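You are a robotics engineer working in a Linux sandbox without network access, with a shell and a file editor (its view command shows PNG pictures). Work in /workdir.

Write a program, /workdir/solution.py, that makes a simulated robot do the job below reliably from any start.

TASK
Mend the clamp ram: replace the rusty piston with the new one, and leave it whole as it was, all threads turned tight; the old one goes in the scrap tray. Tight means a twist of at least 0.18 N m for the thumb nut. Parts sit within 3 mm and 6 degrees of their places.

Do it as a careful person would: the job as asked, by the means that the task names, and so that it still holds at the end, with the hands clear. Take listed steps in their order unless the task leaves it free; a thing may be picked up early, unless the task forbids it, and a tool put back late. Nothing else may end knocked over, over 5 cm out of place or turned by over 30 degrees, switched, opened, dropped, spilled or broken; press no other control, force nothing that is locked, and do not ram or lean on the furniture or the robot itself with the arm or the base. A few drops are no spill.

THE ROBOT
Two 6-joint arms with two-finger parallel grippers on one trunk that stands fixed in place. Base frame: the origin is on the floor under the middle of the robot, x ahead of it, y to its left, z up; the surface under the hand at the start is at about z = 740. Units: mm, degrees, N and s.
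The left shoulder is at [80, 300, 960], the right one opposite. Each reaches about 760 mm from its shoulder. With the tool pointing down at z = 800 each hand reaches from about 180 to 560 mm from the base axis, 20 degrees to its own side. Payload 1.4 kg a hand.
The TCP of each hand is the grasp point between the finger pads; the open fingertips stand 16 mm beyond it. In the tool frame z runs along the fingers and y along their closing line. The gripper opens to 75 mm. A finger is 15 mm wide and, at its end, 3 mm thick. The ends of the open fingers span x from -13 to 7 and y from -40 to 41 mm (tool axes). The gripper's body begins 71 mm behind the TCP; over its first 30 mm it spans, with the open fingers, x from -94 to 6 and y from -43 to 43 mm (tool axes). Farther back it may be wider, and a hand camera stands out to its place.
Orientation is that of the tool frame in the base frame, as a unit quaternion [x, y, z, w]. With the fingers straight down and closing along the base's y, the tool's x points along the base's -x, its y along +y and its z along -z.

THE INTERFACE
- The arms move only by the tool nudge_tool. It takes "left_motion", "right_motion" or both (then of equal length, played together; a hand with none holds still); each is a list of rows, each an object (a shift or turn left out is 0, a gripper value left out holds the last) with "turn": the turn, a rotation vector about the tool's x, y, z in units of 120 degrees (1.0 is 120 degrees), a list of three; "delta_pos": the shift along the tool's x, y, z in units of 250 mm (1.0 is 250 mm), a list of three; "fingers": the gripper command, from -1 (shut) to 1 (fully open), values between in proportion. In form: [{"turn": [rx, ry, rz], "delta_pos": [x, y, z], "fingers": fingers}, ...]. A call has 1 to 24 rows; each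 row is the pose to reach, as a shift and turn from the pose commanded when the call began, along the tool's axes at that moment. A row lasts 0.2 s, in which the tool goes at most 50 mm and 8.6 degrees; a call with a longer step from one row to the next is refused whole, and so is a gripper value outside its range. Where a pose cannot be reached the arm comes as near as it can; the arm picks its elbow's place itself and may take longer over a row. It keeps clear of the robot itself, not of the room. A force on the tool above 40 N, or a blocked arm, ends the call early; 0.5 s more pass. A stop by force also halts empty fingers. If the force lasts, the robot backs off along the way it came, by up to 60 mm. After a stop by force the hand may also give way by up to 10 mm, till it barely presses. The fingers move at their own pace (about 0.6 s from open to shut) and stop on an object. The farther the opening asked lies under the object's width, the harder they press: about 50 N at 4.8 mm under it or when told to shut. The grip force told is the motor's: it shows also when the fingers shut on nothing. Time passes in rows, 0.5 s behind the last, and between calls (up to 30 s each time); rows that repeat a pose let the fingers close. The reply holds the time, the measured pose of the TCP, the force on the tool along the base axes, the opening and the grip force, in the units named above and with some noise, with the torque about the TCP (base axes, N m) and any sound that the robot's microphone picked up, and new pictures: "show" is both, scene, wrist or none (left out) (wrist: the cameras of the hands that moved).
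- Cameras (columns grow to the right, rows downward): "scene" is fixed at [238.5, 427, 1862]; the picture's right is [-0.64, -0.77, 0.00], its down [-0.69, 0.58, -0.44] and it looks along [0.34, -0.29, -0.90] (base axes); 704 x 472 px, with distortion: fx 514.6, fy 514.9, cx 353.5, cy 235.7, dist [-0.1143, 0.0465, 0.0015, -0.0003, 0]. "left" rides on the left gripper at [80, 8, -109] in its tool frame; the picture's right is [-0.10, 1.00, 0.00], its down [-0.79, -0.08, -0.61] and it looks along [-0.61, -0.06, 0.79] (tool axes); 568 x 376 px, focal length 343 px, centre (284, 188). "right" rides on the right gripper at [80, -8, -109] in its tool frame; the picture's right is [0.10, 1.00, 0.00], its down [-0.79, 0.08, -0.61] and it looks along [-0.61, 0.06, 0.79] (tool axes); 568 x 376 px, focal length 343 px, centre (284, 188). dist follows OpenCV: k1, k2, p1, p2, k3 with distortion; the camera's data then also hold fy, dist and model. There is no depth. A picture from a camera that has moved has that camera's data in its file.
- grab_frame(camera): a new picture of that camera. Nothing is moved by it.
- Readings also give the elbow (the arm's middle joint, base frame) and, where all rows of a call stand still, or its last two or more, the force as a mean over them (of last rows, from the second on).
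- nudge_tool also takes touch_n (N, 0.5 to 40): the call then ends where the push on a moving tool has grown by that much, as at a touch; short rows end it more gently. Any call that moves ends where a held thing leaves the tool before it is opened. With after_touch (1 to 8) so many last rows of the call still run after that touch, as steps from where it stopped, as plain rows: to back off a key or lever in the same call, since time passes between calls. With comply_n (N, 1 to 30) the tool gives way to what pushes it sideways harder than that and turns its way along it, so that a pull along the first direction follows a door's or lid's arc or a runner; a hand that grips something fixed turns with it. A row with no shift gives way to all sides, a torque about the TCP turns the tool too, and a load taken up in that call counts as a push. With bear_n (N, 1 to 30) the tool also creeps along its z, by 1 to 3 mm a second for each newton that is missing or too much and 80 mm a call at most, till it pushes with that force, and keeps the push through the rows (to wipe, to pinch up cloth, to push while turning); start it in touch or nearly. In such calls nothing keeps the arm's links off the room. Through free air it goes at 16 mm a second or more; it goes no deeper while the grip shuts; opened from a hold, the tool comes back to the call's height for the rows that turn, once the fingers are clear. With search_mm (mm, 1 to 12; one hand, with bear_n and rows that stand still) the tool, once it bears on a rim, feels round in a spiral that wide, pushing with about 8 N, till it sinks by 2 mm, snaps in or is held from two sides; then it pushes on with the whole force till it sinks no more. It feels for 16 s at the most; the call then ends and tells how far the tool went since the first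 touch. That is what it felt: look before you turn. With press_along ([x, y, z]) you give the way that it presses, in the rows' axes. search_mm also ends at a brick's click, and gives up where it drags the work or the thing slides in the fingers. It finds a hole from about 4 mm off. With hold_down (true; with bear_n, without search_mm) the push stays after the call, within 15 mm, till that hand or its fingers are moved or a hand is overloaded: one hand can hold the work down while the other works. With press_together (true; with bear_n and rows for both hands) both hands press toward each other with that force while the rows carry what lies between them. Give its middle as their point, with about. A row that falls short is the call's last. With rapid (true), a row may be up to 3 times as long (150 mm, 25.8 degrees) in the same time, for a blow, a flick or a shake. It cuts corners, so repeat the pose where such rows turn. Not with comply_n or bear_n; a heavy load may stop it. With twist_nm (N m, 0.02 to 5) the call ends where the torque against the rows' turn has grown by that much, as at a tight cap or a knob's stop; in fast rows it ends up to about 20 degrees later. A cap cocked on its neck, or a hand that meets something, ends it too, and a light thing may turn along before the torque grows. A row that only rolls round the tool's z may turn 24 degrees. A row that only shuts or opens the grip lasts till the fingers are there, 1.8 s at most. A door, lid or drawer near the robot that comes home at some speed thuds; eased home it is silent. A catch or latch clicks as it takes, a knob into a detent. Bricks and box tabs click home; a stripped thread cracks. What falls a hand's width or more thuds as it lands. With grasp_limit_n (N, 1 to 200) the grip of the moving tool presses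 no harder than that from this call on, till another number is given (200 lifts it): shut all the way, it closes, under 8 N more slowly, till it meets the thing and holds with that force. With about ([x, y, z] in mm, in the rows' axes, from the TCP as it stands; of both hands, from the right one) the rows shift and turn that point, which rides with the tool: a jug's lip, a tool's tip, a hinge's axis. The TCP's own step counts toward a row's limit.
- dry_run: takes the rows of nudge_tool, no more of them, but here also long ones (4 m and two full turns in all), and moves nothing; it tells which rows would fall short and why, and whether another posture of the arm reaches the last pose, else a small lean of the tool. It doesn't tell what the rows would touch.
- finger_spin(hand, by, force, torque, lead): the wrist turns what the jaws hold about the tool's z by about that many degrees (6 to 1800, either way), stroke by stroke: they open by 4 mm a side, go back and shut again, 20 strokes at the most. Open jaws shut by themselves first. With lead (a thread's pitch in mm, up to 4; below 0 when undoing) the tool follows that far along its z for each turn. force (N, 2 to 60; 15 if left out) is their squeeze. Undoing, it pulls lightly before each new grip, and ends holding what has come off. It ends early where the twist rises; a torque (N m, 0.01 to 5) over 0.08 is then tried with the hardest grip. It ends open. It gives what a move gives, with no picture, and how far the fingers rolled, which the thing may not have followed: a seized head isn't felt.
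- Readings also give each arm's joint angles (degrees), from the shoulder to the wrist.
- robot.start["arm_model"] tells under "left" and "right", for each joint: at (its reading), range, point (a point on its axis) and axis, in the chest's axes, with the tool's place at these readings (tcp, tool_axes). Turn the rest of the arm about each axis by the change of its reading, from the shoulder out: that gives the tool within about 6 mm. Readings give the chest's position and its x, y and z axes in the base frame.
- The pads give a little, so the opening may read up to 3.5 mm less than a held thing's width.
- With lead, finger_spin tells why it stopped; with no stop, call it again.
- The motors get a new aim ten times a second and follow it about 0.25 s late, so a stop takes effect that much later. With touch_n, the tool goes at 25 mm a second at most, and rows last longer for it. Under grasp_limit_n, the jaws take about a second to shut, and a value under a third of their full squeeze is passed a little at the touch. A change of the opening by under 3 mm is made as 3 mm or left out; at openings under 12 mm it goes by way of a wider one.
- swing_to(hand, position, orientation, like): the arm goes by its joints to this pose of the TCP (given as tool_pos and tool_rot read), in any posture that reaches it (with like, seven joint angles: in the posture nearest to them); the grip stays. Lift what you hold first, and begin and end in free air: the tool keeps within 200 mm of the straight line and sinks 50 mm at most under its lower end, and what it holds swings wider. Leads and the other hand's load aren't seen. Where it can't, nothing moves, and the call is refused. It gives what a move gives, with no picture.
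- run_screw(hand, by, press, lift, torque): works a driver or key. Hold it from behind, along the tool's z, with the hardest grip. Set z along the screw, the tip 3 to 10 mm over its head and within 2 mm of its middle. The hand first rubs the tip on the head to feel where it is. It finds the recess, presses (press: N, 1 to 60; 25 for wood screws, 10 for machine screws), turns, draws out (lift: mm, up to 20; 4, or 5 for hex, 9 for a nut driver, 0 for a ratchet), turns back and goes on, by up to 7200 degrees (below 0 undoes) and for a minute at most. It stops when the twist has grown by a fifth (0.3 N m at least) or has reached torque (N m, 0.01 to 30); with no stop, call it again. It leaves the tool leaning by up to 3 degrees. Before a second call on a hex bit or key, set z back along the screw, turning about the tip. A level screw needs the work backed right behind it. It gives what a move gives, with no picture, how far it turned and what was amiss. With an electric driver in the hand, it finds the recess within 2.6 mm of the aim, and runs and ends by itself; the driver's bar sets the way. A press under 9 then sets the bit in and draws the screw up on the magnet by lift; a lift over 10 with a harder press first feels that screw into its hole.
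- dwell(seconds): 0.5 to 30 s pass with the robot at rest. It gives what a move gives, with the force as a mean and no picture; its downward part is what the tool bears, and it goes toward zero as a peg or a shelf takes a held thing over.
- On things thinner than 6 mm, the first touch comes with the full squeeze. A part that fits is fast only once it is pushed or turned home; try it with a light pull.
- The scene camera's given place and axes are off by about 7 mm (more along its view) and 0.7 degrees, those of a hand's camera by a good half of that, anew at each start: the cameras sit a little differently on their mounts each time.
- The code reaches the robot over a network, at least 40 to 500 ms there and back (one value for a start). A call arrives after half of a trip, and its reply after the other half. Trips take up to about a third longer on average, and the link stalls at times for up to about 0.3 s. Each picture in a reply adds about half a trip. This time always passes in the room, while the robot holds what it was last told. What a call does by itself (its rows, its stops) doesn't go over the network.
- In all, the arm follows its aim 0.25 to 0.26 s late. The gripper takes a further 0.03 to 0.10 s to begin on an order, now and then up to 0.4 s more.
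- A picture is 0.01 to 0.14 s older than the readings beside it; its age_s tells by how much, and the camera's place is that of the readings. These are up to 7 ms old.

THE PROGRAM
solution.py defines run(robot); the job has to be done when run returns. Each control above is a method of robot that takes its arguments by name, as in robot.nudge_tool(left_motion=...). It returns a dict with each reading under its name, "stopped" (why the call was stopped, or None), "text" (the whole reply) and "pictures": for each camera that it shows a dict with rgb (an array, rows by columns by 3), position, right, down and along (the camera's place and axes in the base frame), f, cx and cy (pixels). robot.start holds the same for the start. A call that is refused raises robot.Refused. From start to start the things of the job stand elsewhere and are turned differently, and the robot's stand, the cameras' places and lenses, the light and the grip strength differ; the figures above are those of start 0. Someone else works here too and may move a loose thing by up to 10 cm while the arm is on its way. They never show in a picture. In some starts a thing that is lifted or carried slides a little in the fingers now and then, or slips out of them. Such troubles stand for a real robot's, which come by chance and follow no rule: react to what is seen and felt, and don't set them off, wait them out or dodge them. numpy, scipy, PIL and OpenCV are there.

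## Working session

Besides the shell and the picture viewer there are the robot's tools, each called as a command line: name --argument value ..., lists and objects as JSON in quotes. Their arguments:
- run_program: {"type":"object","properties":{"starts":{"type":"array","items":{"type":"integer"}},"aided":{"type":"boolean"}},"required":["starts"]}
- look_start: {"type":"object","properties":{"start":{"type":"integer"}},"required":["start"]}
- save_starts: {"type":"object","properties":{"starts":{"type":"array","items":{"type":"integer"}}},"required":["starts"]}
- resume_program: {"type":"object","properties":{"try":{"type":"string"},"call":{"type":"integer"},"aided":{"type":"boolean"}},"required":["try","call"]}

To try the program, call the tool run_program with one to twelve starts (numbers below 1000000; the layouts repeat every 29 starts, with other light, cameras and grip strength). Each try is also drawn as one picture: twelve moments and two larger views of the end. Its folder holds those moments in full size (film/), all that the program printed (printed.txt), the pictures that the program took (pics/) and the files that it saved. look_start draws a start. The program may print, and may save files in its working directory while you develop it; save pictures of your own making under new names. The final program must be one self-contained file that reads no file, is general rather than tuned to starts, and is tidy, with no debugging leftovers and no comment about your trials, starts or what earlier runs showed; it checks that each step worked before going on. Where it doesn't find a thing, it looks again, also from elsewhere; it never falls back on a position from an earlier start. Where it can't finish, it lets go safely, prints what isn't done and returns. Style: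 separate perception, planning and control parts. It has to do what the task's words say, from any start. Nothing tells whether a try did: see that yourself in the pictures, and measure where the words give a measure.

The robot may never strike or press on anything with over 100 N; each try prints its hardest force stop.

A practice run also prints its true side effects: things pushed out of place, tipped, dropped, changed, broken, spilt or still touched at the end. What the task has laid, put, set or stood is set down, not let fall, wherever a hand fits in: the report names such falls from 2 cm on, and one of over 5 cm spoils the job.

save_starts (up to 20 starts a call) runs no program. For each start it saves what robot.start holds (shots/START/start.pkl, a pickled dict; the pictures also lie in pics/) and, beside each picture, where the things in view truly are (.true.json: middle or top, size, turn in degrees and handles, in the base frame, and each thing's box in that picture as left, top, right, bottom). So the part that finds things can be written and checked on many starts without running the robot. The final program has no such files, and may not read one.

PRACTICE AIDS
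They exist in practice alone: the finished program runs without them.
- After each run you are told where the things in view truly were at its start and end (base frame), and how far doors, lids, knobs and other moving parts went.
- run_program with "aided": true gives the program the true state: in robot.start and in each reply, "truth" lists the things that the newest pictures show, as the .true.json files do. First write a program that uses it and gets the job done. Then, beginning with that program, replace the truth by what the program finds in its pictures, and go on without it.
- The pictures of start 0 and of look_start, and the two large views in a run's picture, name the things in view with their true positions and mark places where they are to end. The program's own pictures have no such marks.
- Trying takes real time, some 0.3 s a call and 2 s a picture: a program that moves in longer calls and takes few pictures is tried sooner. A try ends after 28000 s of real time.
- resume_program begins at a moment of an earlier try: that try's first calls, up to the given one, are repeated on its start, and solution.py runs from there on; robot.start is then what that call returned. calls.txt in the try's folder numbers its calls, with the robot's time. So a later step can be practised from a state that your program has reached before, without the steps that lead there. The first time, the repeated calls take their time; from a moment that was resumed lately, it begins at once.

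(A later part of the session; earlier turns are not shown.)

```bash
cd /workdir; sed -n 520,1000p solution.py
```

```text
        for score, yaw in zip(scores, yaws):
            points = apply(inverse(pose(turn([0, 0, yaw])) @ T), np.c_[u.ravel(), v.ravel(), 0 * u.ravel()])
            points[:, 2] = top
            distance = solid.distance(points).reshape(u.shape)
            inside, around = distance < 0.1, (distance > 15) & (distance < 35)
            score += cv2.filter2D(seen, -1, inside / inside.sum() - around / around.sum())
        count += 1
    best = scores.max(0) / count
    peaks = np.argwhere((best == cv2.dilate(best, np.ones((15, 15)))) & (best > 0.08))
    found = [(best[i, j], pose(turn([0, 0, yaws[scores[:, i, j].argmax()]]), (x[i, j], y[i, j], region[4])))
             for i, j in peaks]
    return sorted(found, key=lambda candidate: -candidate[0])


def likely_places(pictures, bodies):
    """Where in the base frame upright bodies may stand, by pictures from uncalibrated cameras; the likeliest first."""
    found = []
    for picture in pictures:
        picture.camera = picture.told_pose
        found += candidates(picture, bodies, (150, -600, 660, 600, BOARD_LEVEL), range(-90, 90, 10), 4)
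    return [T for _, T in sorted(found, key=lambda candidate: -candidate[0])]


def colour_share(picture, points, bodies, colours):
    """The share of these ground points, as far as they are in view, that show one of the colours; else None."""
    points = apply(inverse(picture.camera), points)
    pixels = picture.pixels(points)
    shown = picture.shows(pixels) & (cast(in_view(picture, bodies), picture.rays(pixels))[0] > points[:, 2])
    if shown.sum() < len(points) / 5:
        return None
    rgb = picture.sample(pixels[shown][None])[0]
    return float((np.max([likeness(rgb, colour) for colour in colours], axis=0) > 0.6).mean())


def find_mount(picture, mount, opening):
    """Where the camera really sits on the hand, from the outline of the fingers. Returns it with the fit."""
    t = np.array([0.15, 0.38, 0.62, 0.85])[:, None]
    line = np.vstack([a + (b - a) * t for a, b in zip(FINGER, FINGER[1:])]) + [0, opening / 2, 0]
    along = np.repeat(np.diff(FINGER, axis=0), len(t), axis=0)
    points = np.vstack([line, line * [1, -1, 1]])
    tangents = np.vstack([along, -along * [1, -1, 1]])
    tangents /= np.linalg.norm(tangents, axis=1)[:, None]
    view = inverse(mount)

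    shape = np.zeros(picture.hidden.shape, np.float32)
    for half in np.split(picture.pixels(apply(view, points)), 2):
        cv2.fillPoly(shape, [np.int32(half)], 1)
    shape -= cv2.GaussianBlur(shape, (0, 0), 5)
    shape[int(picture.middle[1]) + 80:] = 0
    darkness = np.pad(-np.log(picture.image.mean(2) + 10), 36, mode="edge")
    merit = cv2.matchTemplate(darkness, shape - shape.mean(), cv2.TM_CCORR)
    row, column = np.unravel_index(merit.argmax(), merit.shape)
    start = np.r_[column - 36, row - 36, 0, 0, 0, 0] * view[2, 3] / picture.focal

    def edges_at(correction):
        T = correction @ view
        p = apply(T, points)
        keep = picture.shows(picture.pixels(p)) & (picture.pixels(p)[:, 1] < picture.middle[1] + 110)
        return p[keep], normals(picture, p, tangents @ T[:3, :3].T)[0][keep], np.full((2, keep.sum()), "finger")
    fit = fit_edges(picture, edges_at, np.eye(4), [12, 12, 12, 0.9, 0.9, 0.9], (12, 8, 6, 4, 3, 2, 2), start)
    return inverse(fit.correction @ view), fit


def in_view(picture, bodies):
    view = inverse(picture.camera)
    return [(solids, view @ T) for solids, T in bodies]


def finger_bodies(tool, opening):
    """The fingers of a hand as solids, to hide what lies behind them from another camera."""
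    return [([block(half_x, 4 + half_x / 4, top - 20, top, "dark", (7 - half_x, side * (opening / 2 + 3 + half_x / 4)))
              for side in (1, -1) for half_x, top in ((13, 17), (22, -3), (31, -23), (40, -43))], tool)]


def prospect(picture, shift, ram, carried):
    """How many points of the ram's outline the camera would see after a shift, past what its hand carries."""
    targets = in_view(picture, [(solids, shifted(T, -shift)) for solids, T in ram])
    return len(visible_edges(picture, targets, in_view(picture, carried), 2.5)[0])


def fit_camera(picture, ram, others, mount, roughly):
    """Correct the picture's camera pose by the ram's outline. Returns the fit, or None where it is not seen."""
    def attempts():
        if not roughly:
            yield [4, 4, 4, 1, 1, 1], (8, 5, 3, 2, 2), np.zeros(3)
        shift = colour_shift(picture, targets, others, 100 if roughly else 40) * depth / picture.focal
        yield [20, 20, 20, 4, 4, 4] if roughly else [8, 8, 8, 2, 2, 2], (14, 10, 7, 5, 3, 2, 2), np.r_[shift, 0]
        for shift in ((4, 0, 0), (-4, 0, 0), (0, 4, 0), (0, -4, 0)):
            yield [4, 4, 4, 1, 1, 1], (12, 8, 5, 3, 2, 2), np.array(shift)

    view, targets, others = inverse(picture.camera), in_view(picture, ram), in_view(picture, others)
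    frame, points = pose(view[:3, :3], inverse(mount)[:3, 3]), visible_edges(picture, targets, others, 2.5)[0]
    if len(points) < 90:
        return None
    depth, best = np.median(points[:, 2]), None
    for sigma, reaches, shift in attempts():
        fit = fit_bodies(picture, targets, others, frame, sigma, reaches, np.r_[frame[:3, :3].T @ shift, 0, 0, 0])
        best = fit if best is None or fit.merit > best.merit else best
        if best.share > 0.6:
            break
    if best.share < 0.43 or best.found < 55:
        return None
    picture.camera = picture.camera @ inverse(best.correction)
    return best


def fit_part(picture, part, guess, others, frame, sigma, reaches=(8, 5, 3, 2, 2)):
    """A part's pose near a guess, and the fit. `sigma` is its leeway along the axes of `frame`."""
    target = in_view(picture, [(part.solids, guess)])
    fit = fit_bodies(picture, target, in_view(picture, others), inverse(picture.camera) @ frame, sigma, reaches,
                     gap=1.5 if part.radius < 30 else 2.5)
    return picture.camera @ fit.correction @ target[0][1], fit


def fit_nearby(picture, part, guess, others, tries=5):
    """The pose of a part that rests on level ground as guessed and near the guess, and the fit."""
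    def fit_from(start):
        frame = pose(p=apply(start, part.mark.centre))
        found, fit = fit_part(picture, part, start, others, frame, [10, 10, 2, 0.7, 0.7, 10], (12, 8, 5, 3, 2, 2))
        fits.append((moved(start, difference(found, start) * [1, 1, 1, 0, 0, 1]), fit))
        return max(fits, key=lambda pair: pair[1].merit)

    fits = []
    for shift in ((0, 0), (0, -9), (0, 9), (8, 0), (-8, 0))[:tries]:
        best = fit_from(shifted(guess, picture.camera[:3, :2] @ shift * [1, 1, 0]))
        if best[1].share > 0.9:
            return best
    if tries > 1 and 20 < tilt_of(guess) < 160:
        pivot = pose(p=apply(best[0], part.mark.centre))
        for start in [pivot @ pose(turn([0, 0, yaw])) @ inverse(pivot) @ best[0] for yaw in (-9, -4, 4, 9)]:
            best = fit_from(start)
    return best


def fit_overturned(picture, part, guess, others):
    """The pose of a part that stands the other way up than guessed, or None. Only a close look tells."""
    pivot = pose(p=apply(guess, part.mark.centre))
    if 180 not in part.tilts or abs(guess[2, 2]) < 0.95 or length((picture.camera - pivot)[:3, 3]) > 220:
        return None
    found, fit = fit_nearby(picture, part, pivot @ pose(turn([180, 0, 0])) @ inverse(pivot) @ guess, others)
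    return found if fit.good and fit.merit > 1.15 * fit_nearby(picture, part, guess, others)[1].merit else None


def colour_match(picture, part, T, others):
    """How well the picture has the part's colours where the part, so placed, would show them; 0 if it is hidden."""
    bodies = in_view(picture, [(part.solids, T)] + others)
    outline = picture.pixels(apply(bodies[0][1], part.outline))
    pixels = np.dstack(np.meshgrid(*np.linspace(outline.min(0), outline.max(0), 60).T)).reshape(-1, 2)
    face = cast(bodies, picture.rays(pixels))[1]
    colours = np.where(picture.shows(pixels) & (face < 3 * len(part.solids)), colours_of(bodies, face), "none")
    rgb = picture.sample(pixels[None])[0]
    matches = {colour: likeness(rgb[colours == colour], colour).mean()
               for colour in (part.mark.colour, "steel") if (colours == colour).sum() > 30}
    return min(matches.values()) if part.mark.colour in matches else 0.0


def greyed(picture, bodies, colours):
    """A copy of the picture in which the bodies have lost these colours."""
    height, width = picture.hidden.shape
    u, v = np.meshgrid(np.arange(1.5, width, 4), np.arange(1.5, height, 4))
    face = cast(in_view(picture, bodies), picture.rays(np.c_[u.ravel(), v.ravel()]))[1]
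    mask = cv2.dilate(np.uint8(np.isin(colours_of(bodies, face), colours).reshape(u.shape)), np.ones((5, 5)))
    result = copy.copy(picture)
    result.image = np.where(cv2.resize(mask, (width, height))[..., None], np.float32(100), picture.image)
    return result


def fit_propped(picture, part, guess, others):
    """The pose of a part that lies about as guessed but is propped up by something, and the fit."""
    centre, fits = apply(guess, part.mark.centre), []
    nearer = (picture.camera[:3, 3] - centre) / (picture.camera[2, 3] - centre[2])
    for tilt, axis in itertools.product((10, 22), guess[:3, :2].T.tolist() + (-guess[:3, :2].T).tolist()):
        frame = pose(p=centre + nearer * part.radius * np.radians(tilt) / 2)
        start = frame @ pose(turn(tilt * np.array(axis))) @ shifted(guess, -centre)
        fits.append(fit_part(picture, part, start, others, frame, [9, 9, 5, 9, 9, 9], (14, 10, 7, 5, 3, 2, 2)))
    return max(fits, key=lambda pair: pair[1].merit)


def off_board(T):
    """How far a place lies outside the board's rim; below 0 inside it."""
    return (np.abs(T[:2, 3] - BOARD.centre[:2]) - BOARD.half[:2]).max()


def postures_at(picture, part, spot, others):
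    """Fits of a part whose widest piece shows at `spot`, on whatever is there and in each way it can lie."""
    eye, fits = picture.camera[:3, 3], []
    ray = apply(spot, part.mark.centre) - eye
    depth, face = cast(in_view(picture, others), (ray @ picture.camera[:3, :3])[None])
    levels = [max(eye[2] + depth[0] * ray[2], 0)] if face[0] >= 0 and face[0] % 3 == 2 else []
    grounds = [0] * int(off_board(spot) < 20) + [TABLE] * int(off_board(spot) > -10)
    for tilt, level in itertools.product(part.tilts, grounds + levels):
        rough = []
        for yaw in range(0, 360, 24) if tilt % 180 else (heading_of(spot),):
            guess = shifted(part.resting(tilt, yaw), level * UP)
            guess[:2, 3] += (eye + ray * (apply(guess, part.mark.centre) - eye)[2] / ray[2])[:2]
            if gap_to(apply(guess, part.outline), others) > -6 or not tilt:
                rough.append(fit_nearby(picture, part, guess, others, 1))
        for guess, _ in sorted(rough, key=lambda pair: -pair[1].merit)[:2]:
            fits.append(fit_nearby(picture, part, guess, others))
        enough = 0.75 if part.height > 100 and not tilt else 0.9
        if any(fit.share > enough and fit.found > part.least_seen for _, fit in fits):
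            break
    return fits


def search(picture, part, others):
    """Look all over the board, and on what stands on it, for a part lying in any way: its pose, or None."""
    rest, options = greyed(picture, others, ALIKE[part.mark.colour]), []
    yaws = (0,) if part.is_round else range(0, 180, 15)
    spots = [(score * (1 if off_board(spot) < 10 else 0.4), spot)
             for score, spot in candidates(rest, [([part.mark], np.eye(4))], (-160, -520, 280, 520, 0), yaws)]
    for _, spot in sorted(spots, key=lambda candidate: -candidate[0])[:3]:
        fits = postures_at(picture, part, spot, others)
        guess, best = max(fits, key=lambda pair: pair[1].merit)
        if best.share < 0.68 and part.grips:
            propped = fit_propped(picture, part, guess, others)
            if propped[1].share > 0.65 and propped[1].merit > 1.5 * best.merit:
                fits.append(propped)
        for found, fit in fits:
            match = colour_match(rest, part, found, others)
            if fit.good and fit.found > part.least_seen and match > 0.35:
                options.append((fit.merit * match * (1.15 if tilt_of(found) < 1 else 1), fit.share, found))
        if any(share > 0.65 for _, share, _ in options):
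            break
    return max(options, key=lambda option: option[0])[2] if options else None


def fit_level(picture, part, expected, others):
    """How far above its seat a part on the ram is, likeliest as `expected`; None where it is not there."""
    guesses = [shifted(part.seat, level * UP) for level in (expected, *np.arange(0, part.guided + 3, 4))]
    fits = [fit_part(picture, part, guess, others, guess, [1, 1, 3, 1, 1, 1], (5, 3, 2, 2)) for guess in guesses]
    found, fit = max(fits, key=lambda pair: pair[1].merit * (1.15 if pair is fits[0] else 1))
    return max(found[2, 3] - part.seat[2, 3], 0) if fit.good else None


SLIDES = [(shift, swing) for shift in (0, 8) for swing in (-48, -32, -16, 0, 16, 32, 48)]


def fit_held(picture, part, tool, hold, doubt, others):
    """A held part's pose as its own hand's camera shows it, and the fit. It may have slid or swung in the fingers."""
    frame = tool @ pose(p=PINCH)
    best = fit_part(picture, part, tool @ hold, others, frame, doubt + np.diag([0.5, 0.3, 0.5, 0.2, 0.4, 0.2]) ** 2)
    for slides, enough in ((((0, 0), (6, 0), (0, 8), (0, -8)), 0.62), (SLIDES, 0.5)):
        for shift, swing in slides if best[1].share < enough else ():
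            guess = frame @ twist_pose([0, 0, shift, 0, swing, 0]) @ inverse(frame) @ tool @ hold
            other = fit_part(picture, part, guess, others, frame, [4, 0.7, 4, 1, 6, 1], (12, 8, 5, 3, 2, 2))
            if other[1].found > part.least_seen and other[1].merit > 1.6 * best[1].merit + 3:
                best = other
    return best


def fit_watched(picture, part, guess, others):
    """A held part's pose as a camera shows it from the side, or None. Its distance is left as guessed."""
    frame = pose(picture.camera[:3, :3], guess[:3, 3])
    fits = [fit_part(picture, part, shifted(guess, height * UP), others, frame, [2.5, 3, 0.3, 0.2, 0.2, 0.8])
            for height in (0, -4, 4)]
    found, fit = max(fits, key=lambda pair: pair[1].merit)
    return found if fit.share > 0.55 and fit.found > 50 else None


# ======================================================================================================
# Planning
# ======================================================================================================

JOINTS = [0, 1, 3, 4, 5, 6]
JERK = np.array([0.07, 0.1, 0.17, 0.17, 0.15, 0.15])
SAFE_LEVEL = PISTON_HEIGHT + 20


class Kinematics:
    """The arm as its motors read it, in the base frame."""

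    def __init__(self, start, hand):
        model, chest = start["arm_model"][hand], pose(np.array(start["chest axes"]).T, start["chest position"])
        self.rest = np.array(model["at"])[JOINTS]
        self.stops = np.array(model["range"])[JOINTS].T
        self.low, self.high = self.stops[0] + [2, 2, 26, 2, 2, 2], self.stops[1] - 1.5
        self.points = apply(chest, np.array(model["point"])[JOINTS])
        axes = np.array(model["axis"])[JOINTS] @ chest[:3, :3].T
        self.axes = axes / np.linalg.norm(axes, axis=1)[:, None]
        self.tool = chest @ pose(Rotation.from_matrix(np.array(model["tool_axes"]).T).as_matrix(), model["tcp"])

    def chain(self, q):
        """Tool pose, and its change (mm and degrees) for each degree of each joint."""
        R, p, points, axes = np.eye(3), np.zeros(3), np.empty((6, 3)), np.empty((6, 3))
        for i in range(6):
            points[i], axes[i] = R @ self.points[i] + p, R @ self.axes[i]
            R = R @ turn(self.axes[i] * (q[i] - self.rest[i]))
            p = points[i] - R @ self.points[i]
        T = pose(R, p) @ self.tool
        return T, np.vstack([np.radians(np.cross(axes, T[:3, 3] - points)).T, axes.T])

    def forward(self, q):
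        return self.chain(q)[0]

    def refine(self, q, T, trust=1.0):
        """The joint angles that agree best with readings of them and of the tool's pose."""
        now, J = self.chain(q)
        return q + np.linalg.solve(J.T @ J + trust * np.eye(6), J.T @ difference(T, now))

    def guess(self, T):
        """Joint angles of the usual elbow-up posture, roughly."""
        reach = T[:3, 3] - 200 * T[:3, 2] - 44 * T[:3, 0] - self.points[0]
        bearing = np.degrees(np.arctan2(reach[1], reach[0]))
        q = self.rest.copy()
        q[0] = bearing * self.axes[0, 2]
        q[5] = np.clip(wrap(heading_of(T[:, 1:]) - 90 - bearing) * self.axes[5, 2], -110, 110)
        return q

    def solve(self, T, q=None, offsets=0.0):
        """Joint readings for a tool pose, and their margin to the limits (below 0: out of reach; the tool then leans).

        A joint meets its stop by its true angle, so the `offsets` of the readings narrow the limits, and a bit more.
        """
        low, high = self.low + np.maximum(-1.45 * offsets, 0), self.high - np.maximum(1.45 * offsets, 0)
        q, weight, last = np.clip(self.guess(T) if q is None else q, low, high), np.repeat([1, 0.7], 3), np.inf
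        for _ in range(40):
            now, J = self.chain(q + offsets)
            error, J = difference(T, now) * weight, J * weight[:, None]
            if length(error) < 0.005 or abs(last - length(error)) < 0.001:
                break
            last = length(error)
            for _ in range(3):
                step = np.linalg.solve(J.T @ J + 0.004 * np.eye(6), J.T @ error)
                stuck = (q <= low) & (step < 0) | (q >= high) & (step > 0)
                if not stuck.any():
                    break
                J[:, stuck] = 0
            q = np.clip(q + step * min(1, 25 / (np.abs(step).max() + 1e-9)), low, high)
        return q, (np.minimum(q - low, high - q).min() if length(error) < 0.1 else -length(error))


class Calibration:
    """The arm as it truly stands in the ram's frame, kept by a Kalman filter over sightings of the ram.

    Its state: the joints' offsets, the base's pose, the joints' play, the hand's offset, and an error of the last
    sighting's surroundings that fades with distance. `slack` tells on which side of its play each joint lies.
    """

    LOCAL = np.array([0.65, 0.65, 0.65, 0.2, 0.2, 0.2])
    SIGMA = np.r_[2, 2, 2, 3, 3, 3, 30, 30, 15, 1, 1, 5, np.full(6, 0.05), 1.5, 1, 1.5, 0.6, 0.6, 0.3, LOCAL]

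    def __init__(self, kinematics, base):
        self.kinematics, self.nominal, self.slack = kinematics, base, np.zeros(6)
        self.x = np.r_[np.zeros(12), 0.12, 0.04, 0.02, 0.05, 0.06, 0.06, np.zeros(12)]
        self.covariance, self.seen_at, self.sightings = np.diag(self.SIGMA ** 2), base, 0

    @property
    def base(self):
        return twist_pose(self.x[6:12]) @ self.nominal

    def follow(self, q, path):
        """Take in that the motors went from `q` through these postures."""
        for step in np.diff([q] + list(path), axis=0):
            self.slack = np.clip(self.slack + step / 0.12, -1, 1)

    def jolt(self, size=0.7):
        """Allow for the ram having shifted by about so many millimetres."""
        self.covariance[[6, 7, 11], [6, 7, 11]] += (size * np.array([1, 1, 0.7])) ** 2

    def nearness(self, T):
        apart = difference(T, self.seen_at)
        return np.exp(-(length(apart[:3]) / 150) ** 2 - (length(apart[3:]) / 60) ** 2)

    def plain(self, q, x):
        tool = self.kinematics.forward(q + x[:6] - x[12:18] * self.slack)
        return twist_pose(x[6:12]) @ self.nominal @ tool @ twist_pose(x[18:24])

    def forward(self, q):
        T = self.plain(q, self.x)
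        return moved(T, self.x[24:] * self.nearness(T))

    def add(self, q, tool, covariance):
        """Take in that the tool was seen at `tool` while the joints read `q`.

        What is far beyond the expected miss is put down in halves to the surroundings and to the sighting itself.
        """
        keep = np.r_[np.ones(24), np.full(6, 0.9 * self.nearness(tool))]
        prior = self.x = self.x * keep
        P = self.covariance * np.outer(keep, keep) + np.diag((1 - keep ** 2) * self.SIGMA ** 2)
        noise = covariance + np.diag((self.LOCAL / 5) ** 2)
        for round_ in range(3):
            now = moved(self.plain(q, self.x), self.x[24:])
            H = np.array([difference(moved(self.plain(q, x), x[24:]), now) for x in self.x + np.eye(30) / 100]).T * 100
            miss = difference(tool, now) + H @ (self.x - prior)
            if round_ == 0 and self.sightings > 3:
                size = miss @ np.linalg.solve(H @ P @ H.T + noise, miss)
                excess = np.outer(miss, miss) * (1 / 20 - 1 / max(size, 20))
                P[24:, 24:], noise = P[24:, 24:] + excess / 2, noise + excess / 2
            gain = P @ H.T @ np.linalg.inv(H @ P @ H.T + noise)
            self.x = prior + gain @ miss
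        self.covariance, self.seen_at, self.sightings = P - gain @ H @ P, tool, self.sightings + 1

    def solve(self, T, q=None):
        """Joint readings that put the tool at T, and their margin to the limits (below 0: out of reach)."""
        goal = inverse(self.base) @ moved(T, -self.x[24:] * self.nearness(T)) @ inverse(twist_pose(self.x[18:24]))
        return self.kinematics.solve(goal, q, self.x[:6] - self.x[12:18] * self.slack)


@functools.lru_cache(None)
def hand_points(opening):
    """Points on the hand's surface, in the tool frame."""
    points = []
    for z in np.r_[np.arange(16, -33, -4), -40, -48, -56, -64]:
        back = np.interp(z, np.r_[-70, FINGER[:8:-1, 2]], np.r_[-80, FINGER[:8:-1, 0]])
        thickness = np.interp(z, FINGER[:8, 2], FINGER[:8, 1])
        for x in np.linspace(back, 6, int((6 - back) / (5 if z > -33 else 12)) + 2):
            points += [(x, side * (opening / 2 + y), z) for side in (1, -1) for y in (0, thickness)]
    for low, high in (((-94, -55, -101), (6, 55, -71)), ((-80, -35, -240), (-8, 35, -101)),
                      ((52, -32, -136), (106, 32, -90)), ((6, -15, -150), (52, 15, -115))):
        grid = np.meshgrid(*[np.linspace(a, b, int((b - a) / 22) + 2) for a, b in zip(low, high)])
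        points += list(np.stack(grid, -1).reshape(-1, 3))
    return np.array(points, float)


def clearance(points, bodies):
    """Least distance of points from the table, the board and the bodies."""
    return min(points[:, 2].min() - TABLE, BOARD.distance(points).min(), gap_to(points, bodies))


def holds(part, lean, grip_height, pinch=PINCH):
    """The ways to hold a part with the fingers leaning so far from its axis: its poses in the tool frame."""
    return [inverse(pose(R, grip_height * UP - R @ pinch))
            for R in (hand_axes(heading, lean) for heading in ((90,) if part.is_round else (90, -90)))]


def room_for(part):
    return min(FULL_OPENING, part.width + 22)


def best_stance(model, part, hold, place, rise, bodies, any_turn=False, step=15):
    """The easiest tool pose that has a held part at `place` and can lift it by `rise`: (cost, pose), or None."""
    options = []
    for spin in range(0, 360, step) if part.is_round or any_turn else (0,):
        tool = place @ pose(turn([0, 0, spin])) @ inverse(hold)
        if tool[2, 2] > 0 or part.is_round and abs(tool[2, 1]) > 0.06 + abs(hold[1, 2]):
            continue
        if any_turn and gap_to(apply(tool @ hold, part.outline), bodies) < 14:
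            continue
        q, margin = model.solve(tool)
        if margin > 1:
            margin = min(margin, model.solve(shifted(tool, (rise + part.sag) * UP), q)[1])
        if margin > 1:
            options.append((12 / min(margin + 1, 12) + abs(q[5]) / 90 + abs(q[4] - 90) / 60, tool))
    best = None
    for cost, tool in sorted(options, key=lambda option: option[0]):
        if best is not None and best[0] < cost + 1:
            break
        points = apply(tool, hand_points(room_for(part)))
        gap = min(clearance(points + height * UP, bodies) for height in (0, 20, 45))
        body = clearance(points[hand_points(room_for(part))[:, 2] < -35], bodies)
        cost += 8 / min(gap, 8) + 3 * (1 - min(body, 30) / 30) if gap > 1.5 and body > 8 else np.inf
        if cost < (np.inf if best is None else best[0]):
            best = cost, tool
    return best


def best_grasp(models, scene, part, goal=None, rise=0.0):
    """Hand, hold and tool pose to take an upright part with, such that it can also be put at `goal`; or None."""
    bodies, best = scene.bodies(but=part), None
    for lean in (0, 8, 16, 24, 32, 40, 50, 60):
        if best is not None and best[0] < 5 + lean / 8:
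            break
        for (hand, model), hold in itertools.product(models.items(), holds(part, lean, part.grips[0])):
            take = best_stance(model, part, hold, part.pose, part.guided * part.seated + 25, bodies)
            put = take and (best_stance(model, part, hold, goal, rise, bodies) if goal is not None else take)
            if put and (best is None or take[0] + put[0] + lean / 8 < best[0]):
                best = take[0] + put[0] + lean / 8, hand, hold, take[1]
    return best and best[1:]


def righting_grasp(models, scene, part):
    """Hand, hold and tool pose to take a fallen part with, the fingers as nearly along its axis as they can be."""
    bodies = scene.bodies(but=part)
    for gain, height, shallow in itertools.product((38, 30, 22, 14, 6, -4, -14, -26, -40), part.grips[1:], (0, 2.5, 5)):
        options = []
        for (hand, model), sign in itertools.product(models.items(), (1, -1)):
            pinch = PINCH + shallow * np.array([0.5, 0, 1])
            hold = holds(part, sign * (tilt_of(part.pose) - gain), height, pinch)[0]
            take = best_stance(model, part, hold, part.pose, 50, bodies, step=5)
            if take:
```

```bash
cd /workdir; sed -n 1000,1500p solution.py
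```

```text
            if take:
                options.append((take[0], hand, hold, take[1]))
        if options:
            return min(options, key=lambda option: option[0])[1:]
    return None


def makeshift_grasp(models, scene, part):
    """Hand, hold, tool pose and opening to pinch a small part anyhow, just to get it out of a tight spot; or None."""
    bodies, outline, options = scene.bodies(but=part), apply(part.pose, part.outline), []
    for lean, heading in itertools.product((0, 12, 24, 36, 48), range(0, 360, 10)):
        axes = hand_axes(heading, lean)
        low, high = (outline @ axes).min(0), (outline @ axes).max(0)
        tool, opening = pose(axes, axes @ ((low + high) / 2 - PINCH)), round(high[1] - low[1] + 14)
        points = apply(tool, hand_points(opening))
        rise = max(0, 2 - clearance(points, []))
        gap = min(gap_to(points + (rise + height) * UP, bodies) for height in (0, 20, 45))
        if rise < 6 and gap > 1.5:
            options.append((opening + lean / 8 + 24 / min(gap, 8), shifted(tool, rise * UP), opening))
    for _, tool, opening in sorted(options, key=lambda option: option[0]):
        for hand, model in models.items():
            if all(model.solve(shifted(tool, height * UP))[1] > 1 for height in (0, 40)):
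                return hand, inverse(tool) @ part.pose, tool, opening
    return None


def plan_grasp(models, scene, part, goal, rise):
    """Hand, hold, tool pose and opening to take a part with, at best such that it can be put at `goal`; or None."""
    if part.upright:
        plan = best_grasp(models, scene, part, goal, rise) or best_grasp(models, scene, part)
    else:
        plan = righting_grasp(models, scene, part)
    if plan:
        return (*plan, room_for(part))
    return None if part.seated or max(part.height, part.radius) > 30 else makeshift_grasp(models, scene, part)


def parking_places(model, scene, part, hold, toward):
    """Free spots on the board for a held part, upright or else as nearly so as it can be: its poses, the best first."""
    taken, shoulder = scene.bodies(but=part), apply(model.base, model.kinematics.points[0])
    x, y = np.meshgrid(*[np.arange(-half + 40, half - 39, 20) for half in BOARD.half[:2]])
    spots = np.c_[x.ravel(), y.ravel(), 0 * x.ravel()] + BOARD.centre * [1, 1, 0]
    room, inside = np.full(len(spots), np.inf), (BOARD.half - np.abs(spots - BOARD.centre))[:, :2].min(1)
    for solids, T in taken:
        for solid in solids:
            local = apply(inverse(T), spots) * [1, 1, 0] + solid.centre * UP
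            room = np.minimum(room, solid.distance(local) - min(0.3 * (solid.centre[2] + solid.half[2]), 25))
    for spot in scene.bad_spots:
        room = np.minimum(room, np.linalg.norm((spots - spot)[:, :2], axis=1) - 30)
    reach = np.linalg.norm((spots - shoulder)[:, :2], axis=1)
    cost = (2 * np.maximum(0, 35 + part.radius - room) + 0.7 * np.maximum(0, 80 - inside)
            + np.maximum(0, np.abs(reach - 320) - 50) / 3 + np.hypot(*spots.T[:2]) / 8 - spots[:, :2] @ toward / 1000)
    order = [i for i in np.argsort(cost) if room[i] > part.mark.half[0] + 12 and reach[i] < 600]
    along = -hold[2, :3]
    for tilt in np.arange(0, np.degrees(np.arccos(along[2])) + 1, 8):
        rest = pose(turn(tilt * np.cross(along, UP) / (length(along[:2]) + 1e-9)))
        rest[2, 3] -= apply(rest, part.outline)[:, 2].min()
        upright_hold = hold @ inverse(rest)
        overhang = max(0, 2 - apply(inverse(upright_hold), hand_points(room_for(part)))[:, 2].min())
        if overhang < 8:
            for i in order[::2]:
                stance = best_stance(model, part, upright_hold, pose(p=spots[i] + overhang * UP), 60, taken, True)
                if stance:
                    yield stance[1] @ hold


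def best_strokes(models, scene, nut):
    """Hand and tool poses for the longest stroke round a nut, anticlockwise; or None."""
    bodies, best = scene.bodies(but=nut), None
    for lean in (16, 8, 0, 24):
        hold = holds(nut, lean, nut.grips[0])[0]
        for hand, model in models.items():
            run, last = [], None
            for spin in range(0, 720, 10):
                if spin < 360:
                    tool = nut.seat @ pose(turn([0, 0, spin])) @ inverse(hold)
                    q, margin = model.solve(shifted(tool, (THREAD_LENGTH + 2) * UP))
                    usable = margin > 1.5 and clearance(apply(tool, hand_points(nut.width + 11)), bodies) > 2
                    run.append((usable, q, tool))
            count = 0
            for i in range(72):
                usable, q, tool = run[i % 36]
                count = (count + 1 if last is not None and np.abs(q - last).max() < 30 else 1) if usable else 0
                last = q
                merit = count - lean / 6
                if count > 4 and (best is None or merit > best[0]):
                    tools = [run[k % 36][2] for k in range(i + 1 - count, i + 1)]
                    merit -= 5 * (model.solve(shifted(tools[count // 2], 40 * UP))[1] < 1)
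                    best = (merit, hand, tools) if best is None or merit > best[0] else best
    return best and best[1:]


def looking(axes, target, distance):
    """The tool pose with these axes whose camera has `target` just under the fingertips, that far away."""
    return pose(axes, target - axes @ (EYE + distance * np.array([-0.5, 0, 0.866])))


def viewpoint(model, target, distance, swing, bodies):
    """A safe tool pose from which the camera looks at `target`, about so far off and so far round; or None."""
    away = target[:2] - apply(model.base, model.kinematics.points[0])[:2]
    bearing = np.degrees(np.arctan2(away[1], away[0]))
    for share, lean, extra in itertools.product((1, 0.6, 0), (0, 10, 20, -10, 30, -20, 40, 50), (0, 40, 90)):
        tool = looking(hand_axes(bearing + share * swing, lean), target, distance + extra)
        points = apply(tool, hand_points(75))
        if points[:, 2].min() > SAFE_LEVEL - 10 and clearance(points, bodies) > 20 and model.solve(tool)[1] > 3:
            return tool
    return None


def clear_swing(model, target, distance, bodies):
    """How far round to look at `target` from, so that the bodies do not hide it."""
    def room(swing):
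        tool = viewpoint(model, target, distance, swing, bodies)
        return -np.inf if tool is None else min(gap_to(np.linspace(target, apply(tool, EYE), 40), bodies), 12)
    return max((0, -30, 30, -60, 60), key=room)


def sideline(model, target, side, other):
    """A tool pose from which the camera sees `target` from its arm's side, clear of the `other` hand's points."""
    for distance, swing, lean in itertools.product((370, 410, 450, 500), (90, 75, 60), (25, 35, 45)):
        tool = looking(hand_axes(heading_of(model.base) - side * swing, lean), target, distance)
        points = apply(tool, hand_points(75))
        if points[:, 2].min() > SAFE_LEVEL and cdist(points, other).min() > 55 and model.solve(tool)[1] > 3:
            return tool
    return None


def side_steps(model, tool):
    """Shifts that the hand can make from a pose, a little upward and without turning."""
    shifts = [turn([0, 0, bearing]) @ [size, 0, 15] for size in (60, 110, 160) for bearing in range(0, 360, 30)]
    return [shift for shift in shifts if model.solve(shifted(tool, shift))[1] > 1]


def straight(model, q, goal):
    """Postures on the straight way from a posture to a tool pose."""
    start, path = model.forward(q), []
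    way = difference(goal, start)
    count = int(max(length(way[:3]) / 12, length(way[3:]) / 5)) + 1
    for i in range(1, count + 1):
        q = model.solve(moved(start, way * i / count), q)[0]
        path.append(q)
    return path


def gentlest_step(J, miss):
    """A joint step that takes up a small miss with few joints, since each joint that moves does so with a jerk."""
    options = []
    for used in itertools.product((0, 1), repeat=6):
        A = J * used
        step = np.linalg.solve(A.T @ A + 0.02 * np.eye(6), A.T @ miss)
        options.append((length(miss - A @ step) ** 2 + length(A * JERK) ** 2 if any(used) else np.inf, step))
    return min(options, key=lambda option: option[0])[1]


def wiggle(model, q, goal, centre, radius, swing):
    """Postures that carry a held part once round a small circle and swing it about its upright, back to `goal`."""
    path = []
    for t in np.linspace(0, 1, 13)[1:]:
        size, angle = min(1, 6 * t, 8 * (1 - t)), 2 * np.pi * 1.25 * t + 5 * radius
        x = size * np.array([radius * np.cos(angle), radius * np.sin(angle), 0, 0, 0, swing * np.sin(4 * np.pi * t)])
        q = model.solve(moved(pose(p=centre), x) @ pose(p=-centre) @ goal, q)[0]
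        path.append(q)
    return path


def route(model, q, goal, points, bodies):
    """Postures that lead up, across at a safe height, and down to `goal`; or None. `points` outline hand and load."""
    start, end = model.forward(q), model.solve(goal)[0]
    for level in np.arange(SAFE_LEVEL, SAFE_LEVEL + 161, 20):
        up, down = (straight(model, posture, shifted(T, UP * max(0, level - apply(T, points)[:, 2].min())))
                    for posture, T in ((q, start), (end, goal)))
        count = int(np.abs(down[-1] - up[-1]).max() / 3) + 2
        across = list(np.linspace(up[-1], down[-1], count)[1:])
        outlines = (apply(model.forward(posture), points) for posture in across[::2])
        if all(p[:, 2].min() > SAFE_LEVEL - 8 and clearance(p, bodies) > 14 for p in outlines):
            return up + across + down[-2::-1] + [end]
    return None


# ======================================================================================================
# Control
# ======================================================================================================


class Setback(Exception):
    """A step did not work; the job looks again and goes on from what it finds."""


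class Arm:
    """One arm, moved in the ram's frame.

    The joints are soft and have friction. So the posture commanded (`aim`) leads the one wanted (`want`) by their
    `sag`, and by DRAG to the `side` on which each last moved. A part is pressed by wanting it beyond what it touches.
    """

    DRAG = np.array([0.2, 0.5, 0.25, 0.25, 0.25, 0.2])

    def __init__(self, robot, hand):
        self.robot, self.hand = robot, hand
        self.kinematics = Kinematics(robot.start, hand)
        self.model = Calibration(self.kinematics, pose(p=-BOARD_LEVEL * UP))
        self.mount, self.part, self.hold, self.doubt, self.limit = MOUNT[hand], None, None, None, FULL_SQUEEZE
        self.idle_twists = [0.05]
        self.take(robot.start)
        self.aim, self.want, self.side, self.sag = self.q, self.q, np.zeros(6), np.zeros(6)
        self.restart()

    def take(self, reply):
        """Keep the readings of a reply."""
        name, self.reply = self.hand + "_", reply
        read = pose(Rotation.from_quat(reply[name + "tool_rot"]).as_matrix(), reply[name + "tool_pos"])
        self.q = self.kinematics.refine(np.array(reply[name + "joint angles"])[JOINTS], read)
        self.opening, self.squeeze = reply[name + "grip_width"], reply[name + "grip_force"]
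        self.force = self.model.base[:3, :3] @ reply[name + "contact_force"]
        self.torque = self.model.base[:3, :3] @ reply[name + "torque"]

    @property
    def tool(self):
        return self.model.forward(self.q)

    @property
    def load(self):
        """Where the held part is."""
        return self.tool @ self.hold

    @property
    def level(self):
        """How high the held part is over its seat."""
        return self.load[2, 3] - self.part.seat[2, 3]

    @property
    def barely_holds(self):
        """Whether the held part has slid out to the very tips of the fingers."""
        return apply(inverse(self.hold), PINCH)[2] > max(self.part.grips[0] + 5, self.part.height - 5)

    @property
    def lag(self):
        """How far the tool is from where it is wanted."""
        return difference(self.tool, self.model.forward(self.want))

    def aim_for(self, q):
        return np.clip(q + self.DRAG * self.side + self.sag, *self.kinematics.stops)

    def restart(self):
        """Command the present posture outright, which ends any push and any doubt about what is commanded."""
        self.want, self.side = self.q, np.zeros(6)
        self.aim = self.aim_for(self.q)
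        T = self.kinematics.forward(self.aim)
        try:
            self.take(self.robot.swing_to(hand=self.hand, position=T[:3, 3].tolist(),
                                          orientation=Rotation.from_matrix(T[:3, :3]).as_quat().tolist(),
                                          like=np.insert(self.aim, 2, 0).tolist()))
        except self.robot.Refused:
            pass
        self.accept()

    def send(self, aims, opening=None, **options):
        """Command joint postures, a row each."""
        start, rows = inverse(self.kinematics.forward(self.aim)), []
        for aim in aims:
            step = start @ self.kinematics.forward(aim)
            rows.append({"turn": (turn_vector(step[:3, :3]) / 120).tolist(), "delta_pos": (step[:3, 3] / 250).tolist()})
            if opening is not None:
                rows[-1]["fingers"] = float(np.clip(2 * opening / FULL_OPENING - 1, -1, 1))
        try:
            self.take(self.robot.nudge_tool(**{self.hand + "_motion": rows}, **options))
            stop = self.reply["stopped"] or next((key for key in self.reply if "out of reach" in key), None)
        except self.robot.Refused as refusal:
            stop = str(refusal)
        self.aim = aims[-1]
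        left_tool = "left the tool" in (stop or "")
        if stop:
            self.restart()
        if self.part and (self.opening < 4 or left_tool):
            part, self.part = self.part, None
            part.pose = self.load
            part.lose()
            raise Setback(f"the {part.name} slipped out of the fingers")
        if stop and not left_tool:
            raise Setback(f"the {self.hand} arm was stopped ({stop})")

    def play(self, postures, opening=None, free=True, **options):
        """Take the joints through these postures, a row each. A `free` move is not meant to touch anything."""
        for first in range(0, len(postures), 24):
            aims, before = [], self.q
            for q in postures[first:first + 24]:
                self.side = self.side + (np.sign(q - self.want) - self.side) * ramp(np.abs(q - self.want), 0.01, 0.1)
                self.want = q
                aims.append(self.aim_for(q))
            self.send(aims, opening, **options)
            self.model.follow(before, np.array(postures[first:first + 24]) + self.q - self.want)
            if free and length(self.lag[:3]) > 28:
                raise Setback(f"the {self.hand} hand met something")
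        if free:
            self.accept()

    def accept(self):
        """Take the present posture as the one that was meant, and put what is left over down to sag."""
        self.side = np.clip(self.side + np.clip((self.want - self.q) / 2, -0.1, 0.1) / self.DRAG, -1.5, 1.5)
        self.want, self.sag = self.q, np.clip(self.aim - self.q - self.DRAG * self.side, -2.5, 2.5)

    def relax(self):
        """Take back the push on what the tool touches."""
        self.want = self.q
        self.send(np.linspace(self.aim, self.aim_for(self.q), 3)[1:])

    def spaced(self, path, pace, ease=3, sweep=6.0):
        """Postures along a path, at most `pace` mm and `sweep` degrees a row, and slowing over `ease` rows."""
        path = np.array([self.want] + list(path))
        poses = [self.kinematics.forward(q) for q in path]
        steps = [difference(b, a) for a, b in zip(poses, poses[1:])]
        cost = np.array([max(length(s[:3]) / pace, length(s[3:]) / sweep, np.abs(d).max() / (sweep + 1), 1e-3)
                         for s, d in zip(steps, np.diff(path, axis=0))])
        marks = np.r_[0, np.cumsum(cost)]
        count = int(np.ceil(marks[-1])) + (1 + ease // 2 if marks[-1] > 1.5 else 0)
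        speeds = np.minimum(1, np.minimum(np.arange(1, count + 1) / 3, np.arange(count, 0, -1) / ease))
        at = np.cumsum(speeds) / speeds.sum() * marks[-1]
        return list(np.array([np.interp(at, marks, joint) for joint in path.T]).T)

    def go(self, goal, opening=None, pace=20, free=True):
        """Move the tool straight to a pose."""
        self.play(self.spaced(straight(self.model, self.want, goal), pace), opening, free)

    def rise(self, height, pace=10, free=True):
        self.go(shifted(self.model.forward(self.want), height * UP), pace=pace, free=free)

    def steer(self, place, height, pace):
        """Want the held part `height` above `place`, making up for how far it has drifted off that upright."""
        goal = moved(self.model.forward(self.want) @ self.hold, 0.8 * difference(place, self.load))
        goal[2, 3] = place[2, 3] + height
        self.go(goal @ inverse(self.hold), pace=pace, free=False)

    def grip(self, opening, squeeze=FULL_SQUEEZE):
        options = {} if squeeze == self.limit else {"grasp_limit_n": squeeze}
        self.limit = squeeze
        self.play([self.want] * (2 if squeeze == FULL_SQUEEZE else 6), opening, free=False, **options)

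    def check_grip(self, part):
        if not 0.6 * part.width < self.opening < part.width + 3:
            part.lose()
            raise Setback(f"the fingers missed the {part.name}")

    def tool_for(self, place):
        """The tool pose that has the held part at `place`; a round part keeps its present turn."""
        return pose(nearest_axes(place, self.load[:3, :3], self.part.is_round), place[:3, 3]) @ inverse(self.hold)

    def wiggle(self, radius, swing):
        goal = self.model.forward(self.want)
        self.play(wiggle(self.model, self.want, goal, self.load[:3, 3], radius, swing), free=False)

    def sweep(self, tools, level, opening):
        """Open or shut the fingers, then turn the hand quickly through the tool poses, raised by `level`."""
        path = [self.want]
        for tool in tools:
            path.append(self.model.solve(shifted(tool, level * UP), path[-1])[0])
        self.play([path[1]] * 2 + path[3:-1:2] + [path[-1]] * (1 + (opening == 0)), opening, free=False, rapid=True)
        if opening:
            if length(self.lag[:3]) > 9:
                raise Setback("the fingers met something")
            self.accept()

    def settle(self, goal, point, slack, tries=6):
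        """Work the joints through their friction till the tool's `point` is where `goal` has it.

        `slack` is what may be left sideways, in height, in tilt and in heading.
        """
        at, weight, pushed = pose(p=point), 1 / np.array(slack)[[0, 0, 1, 2, 2, 3]], np.zeros(3)
        goal = self.model.forward(self.model.solve(goal, self.want)[0])
        for attempt in range(tries + 1):
            miss = difference(goal @ at, self.tool @ at)
            pushed += miss[:3] * (attempt > 0)
            if attempt > 1 and length(pushed) > 26 and length(miss[:3]) > 6:
                raise Setback(f"the {self.hand} hand met something")
            miss *= weight
            if attempt == tries or max(length(miss[:2]), abs(miss[2]), length(miss[3:5]), abs(miss[5])) < 1:
                return
            J = np.array([difference(self.model.forward(q) @ at, self.tool @ at) for q in self.q + np.eye(6)]).T
            self.play(self.spaced([self.want + gentlest_step(J * weight[:, None], miss)], 10))

    def picture(self):
        picture = Picture(self.robot.grab_frame(camera=self.hand)["pictures"][self.hand])
        self.q = picture.q = self.kinematics.refine(self.q, picture.told_pose @ inverse(MOUNT[self.hand]), 0.001)
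        picture.hide_hand(self.mount, self.opening)
        picture.camera = self.tool @ self.mount
        return picture


class Rig:
    """Both arms with their cameras: getting about, and keeping the scene up to date."""

    def __init__(self, robot):
        self.robot, self.scene = robot, Scene()
        self.arms = {hand: Arm(robot, hand) for hand in ("left", "right")}
        self.in_the_way = set(self.arms)
        for arm in self.arms.values():
            picture = Picture(robot.start["pictures"][arm.hand])
            mount, fit = find_mount(picture, arm.mount, arm.opening)
            arm.mount = mount if fit.share > 0.4 else arm.mount

    @property
    def models(self):
        return {hand: arm.model for hand, arm in self.arms.items()}

    def holder(self, part):
        return next((arm for arm in self.arms.values() if arm.part is part), None)

    def jolt(self):
        for model in self.models.values():
            model.jolt()

    # ---- getting about ----

    def travel(self, arm, goal, opening=None):
        """Go over everything to a tool pose, ending gently, since the links trail the motors in a fast move."""
        points = hand_points(round(max(arm.opening, opening or 0)))
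        if arm.part:
            points = np.vstack([points, apply(arm.hold, arm.part.outline)])
        bodies = self.scene.bodies(but=arm.part) if arm.model.sightings else []
        path = None if goal is None else route(arm.model, arm.want, goal, points, bodies)
        if path is None:
            raise Setback(f"the {arm.hand} hand has no safe way")
        arm.play(arm.spaced(path, 25 if arm.part else 35, ease=8) + [path[-1]] * 2, opening)

    def make_room(self, hand=None):
        """Send the arms to their sides, all but the one of this hand."""
        for other in sorted(self.in_the_way - {hand}, key=lambda name: self.arms[name].part is not None):
            arm, side = self.arms[other], 1 if other == "left" else -1
            place = (310, 370 * side, 1070 if arm.part else 1010)
            self.travel(arm, arm.model.base @ pose(hand_axes(15 * side, 10), place))
            self.in_the_way.discard(other)

    def use(self, hand):
        """Make room for one arm to work, and return it."""
        self.make_room(hand)
        self.in_the_way.add(hand)
        return self.arms[hand]

    def watchers(self, arm):
        """Bring the other hand's camera, if there is room, to where it sees the top of the ram from the side."""
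        other = self.arms["left" if arm.hand == "right" else "right"]
        points = np.vstack([apply(arm.tool, hand_points(75)) + height * UP for height in (-80, -40, 0)])
        tool = sideline(other.model, 130 * UP, 1 if other.hand == "left" else -1, points)
        if tool is None:
            return []
        self.in_the_way.add(other.hand)
        self.travel(other, tool)
        return [other]

    def hover(self, arm, tool, opening=None):
        """Go to a pose over the ram and calibrate the arm there, or nearby where the ram is hidden from there."""
        self.travel(arm, tool, opening)
        picture = self.look(arm)
        if picture.sighted > 150:
            return
        ram, carried = self.scene.ram(), [arm.part.body] if arm.part else []
        shift = max(side_steps(arm.model, tool), default=15 * UP,
                    key=lambda shift: min(prospect(picture, shift, ram, carried), 350) - length(shift))
        self.travel(arm, shifted(tool, shift))
        if not self.look(arm).sighted and not picture.sighted and not arm.part:
            self.check_ram(arm)
        self.travel(arm, tool)

    # ---- looking ----

    def sight(self, arm):
        """Take a picture and calibrate the arm by the ram in it, where it shows.

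        An arm that is seen well off its readings may not have come to rest yet: it is given time and looks again.
        """
        for is_last in (False, True):
            picture, model = arm.picture(), arm.model
            fit = fit_camera(picture, self.scene.ram(), self.scene.loose(), arm.mount, model.sightings < 2)
            if not fit:
                return picture
            seen = picture.camera @ inverse(arm.mount)
            miss = length(difference(seen, arm.tool)[:3]) * (model.sightings > 1)
            usual = (6 if model.sightings > 3 else 14) + 2 * np.sqrt(np.trace(fit.covariance[:3, :3]))
            if is_last or miss < 0.65 * usual:
                break
            arm.take(self.robot.dwell(seconds=1))
        if miss < usual or fit.found > 150:
            model.jolt(miss * (miss > usual))
            model.add(picture.q, seen, fit.covariance)
            picture.sighted = fit.found
        picture.camera = arm.tool @ arm.mount
        return picture

    def look(self, arm):
        """Take a picture; calibrate by the ram, and measure what the hands hold."""
        holders = [holder for holder in self.arms.values() if holder.part]
        for holder in holders:
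            holder.part.pose = holder.load
        picture = self.sight(arm)
        for holder in holders:
            self.measure_hold(holder, picture, holder is arm)
        return picture

    def measure_hold(self, arm, picture, own):
        """Correct how a part sits in a hand, by that hand's `own` picture or by one from the side."""
        tool, part, others, found = arm.tool, arm.part, self.scene.bodies(but=arm.part), None
        if own:
```

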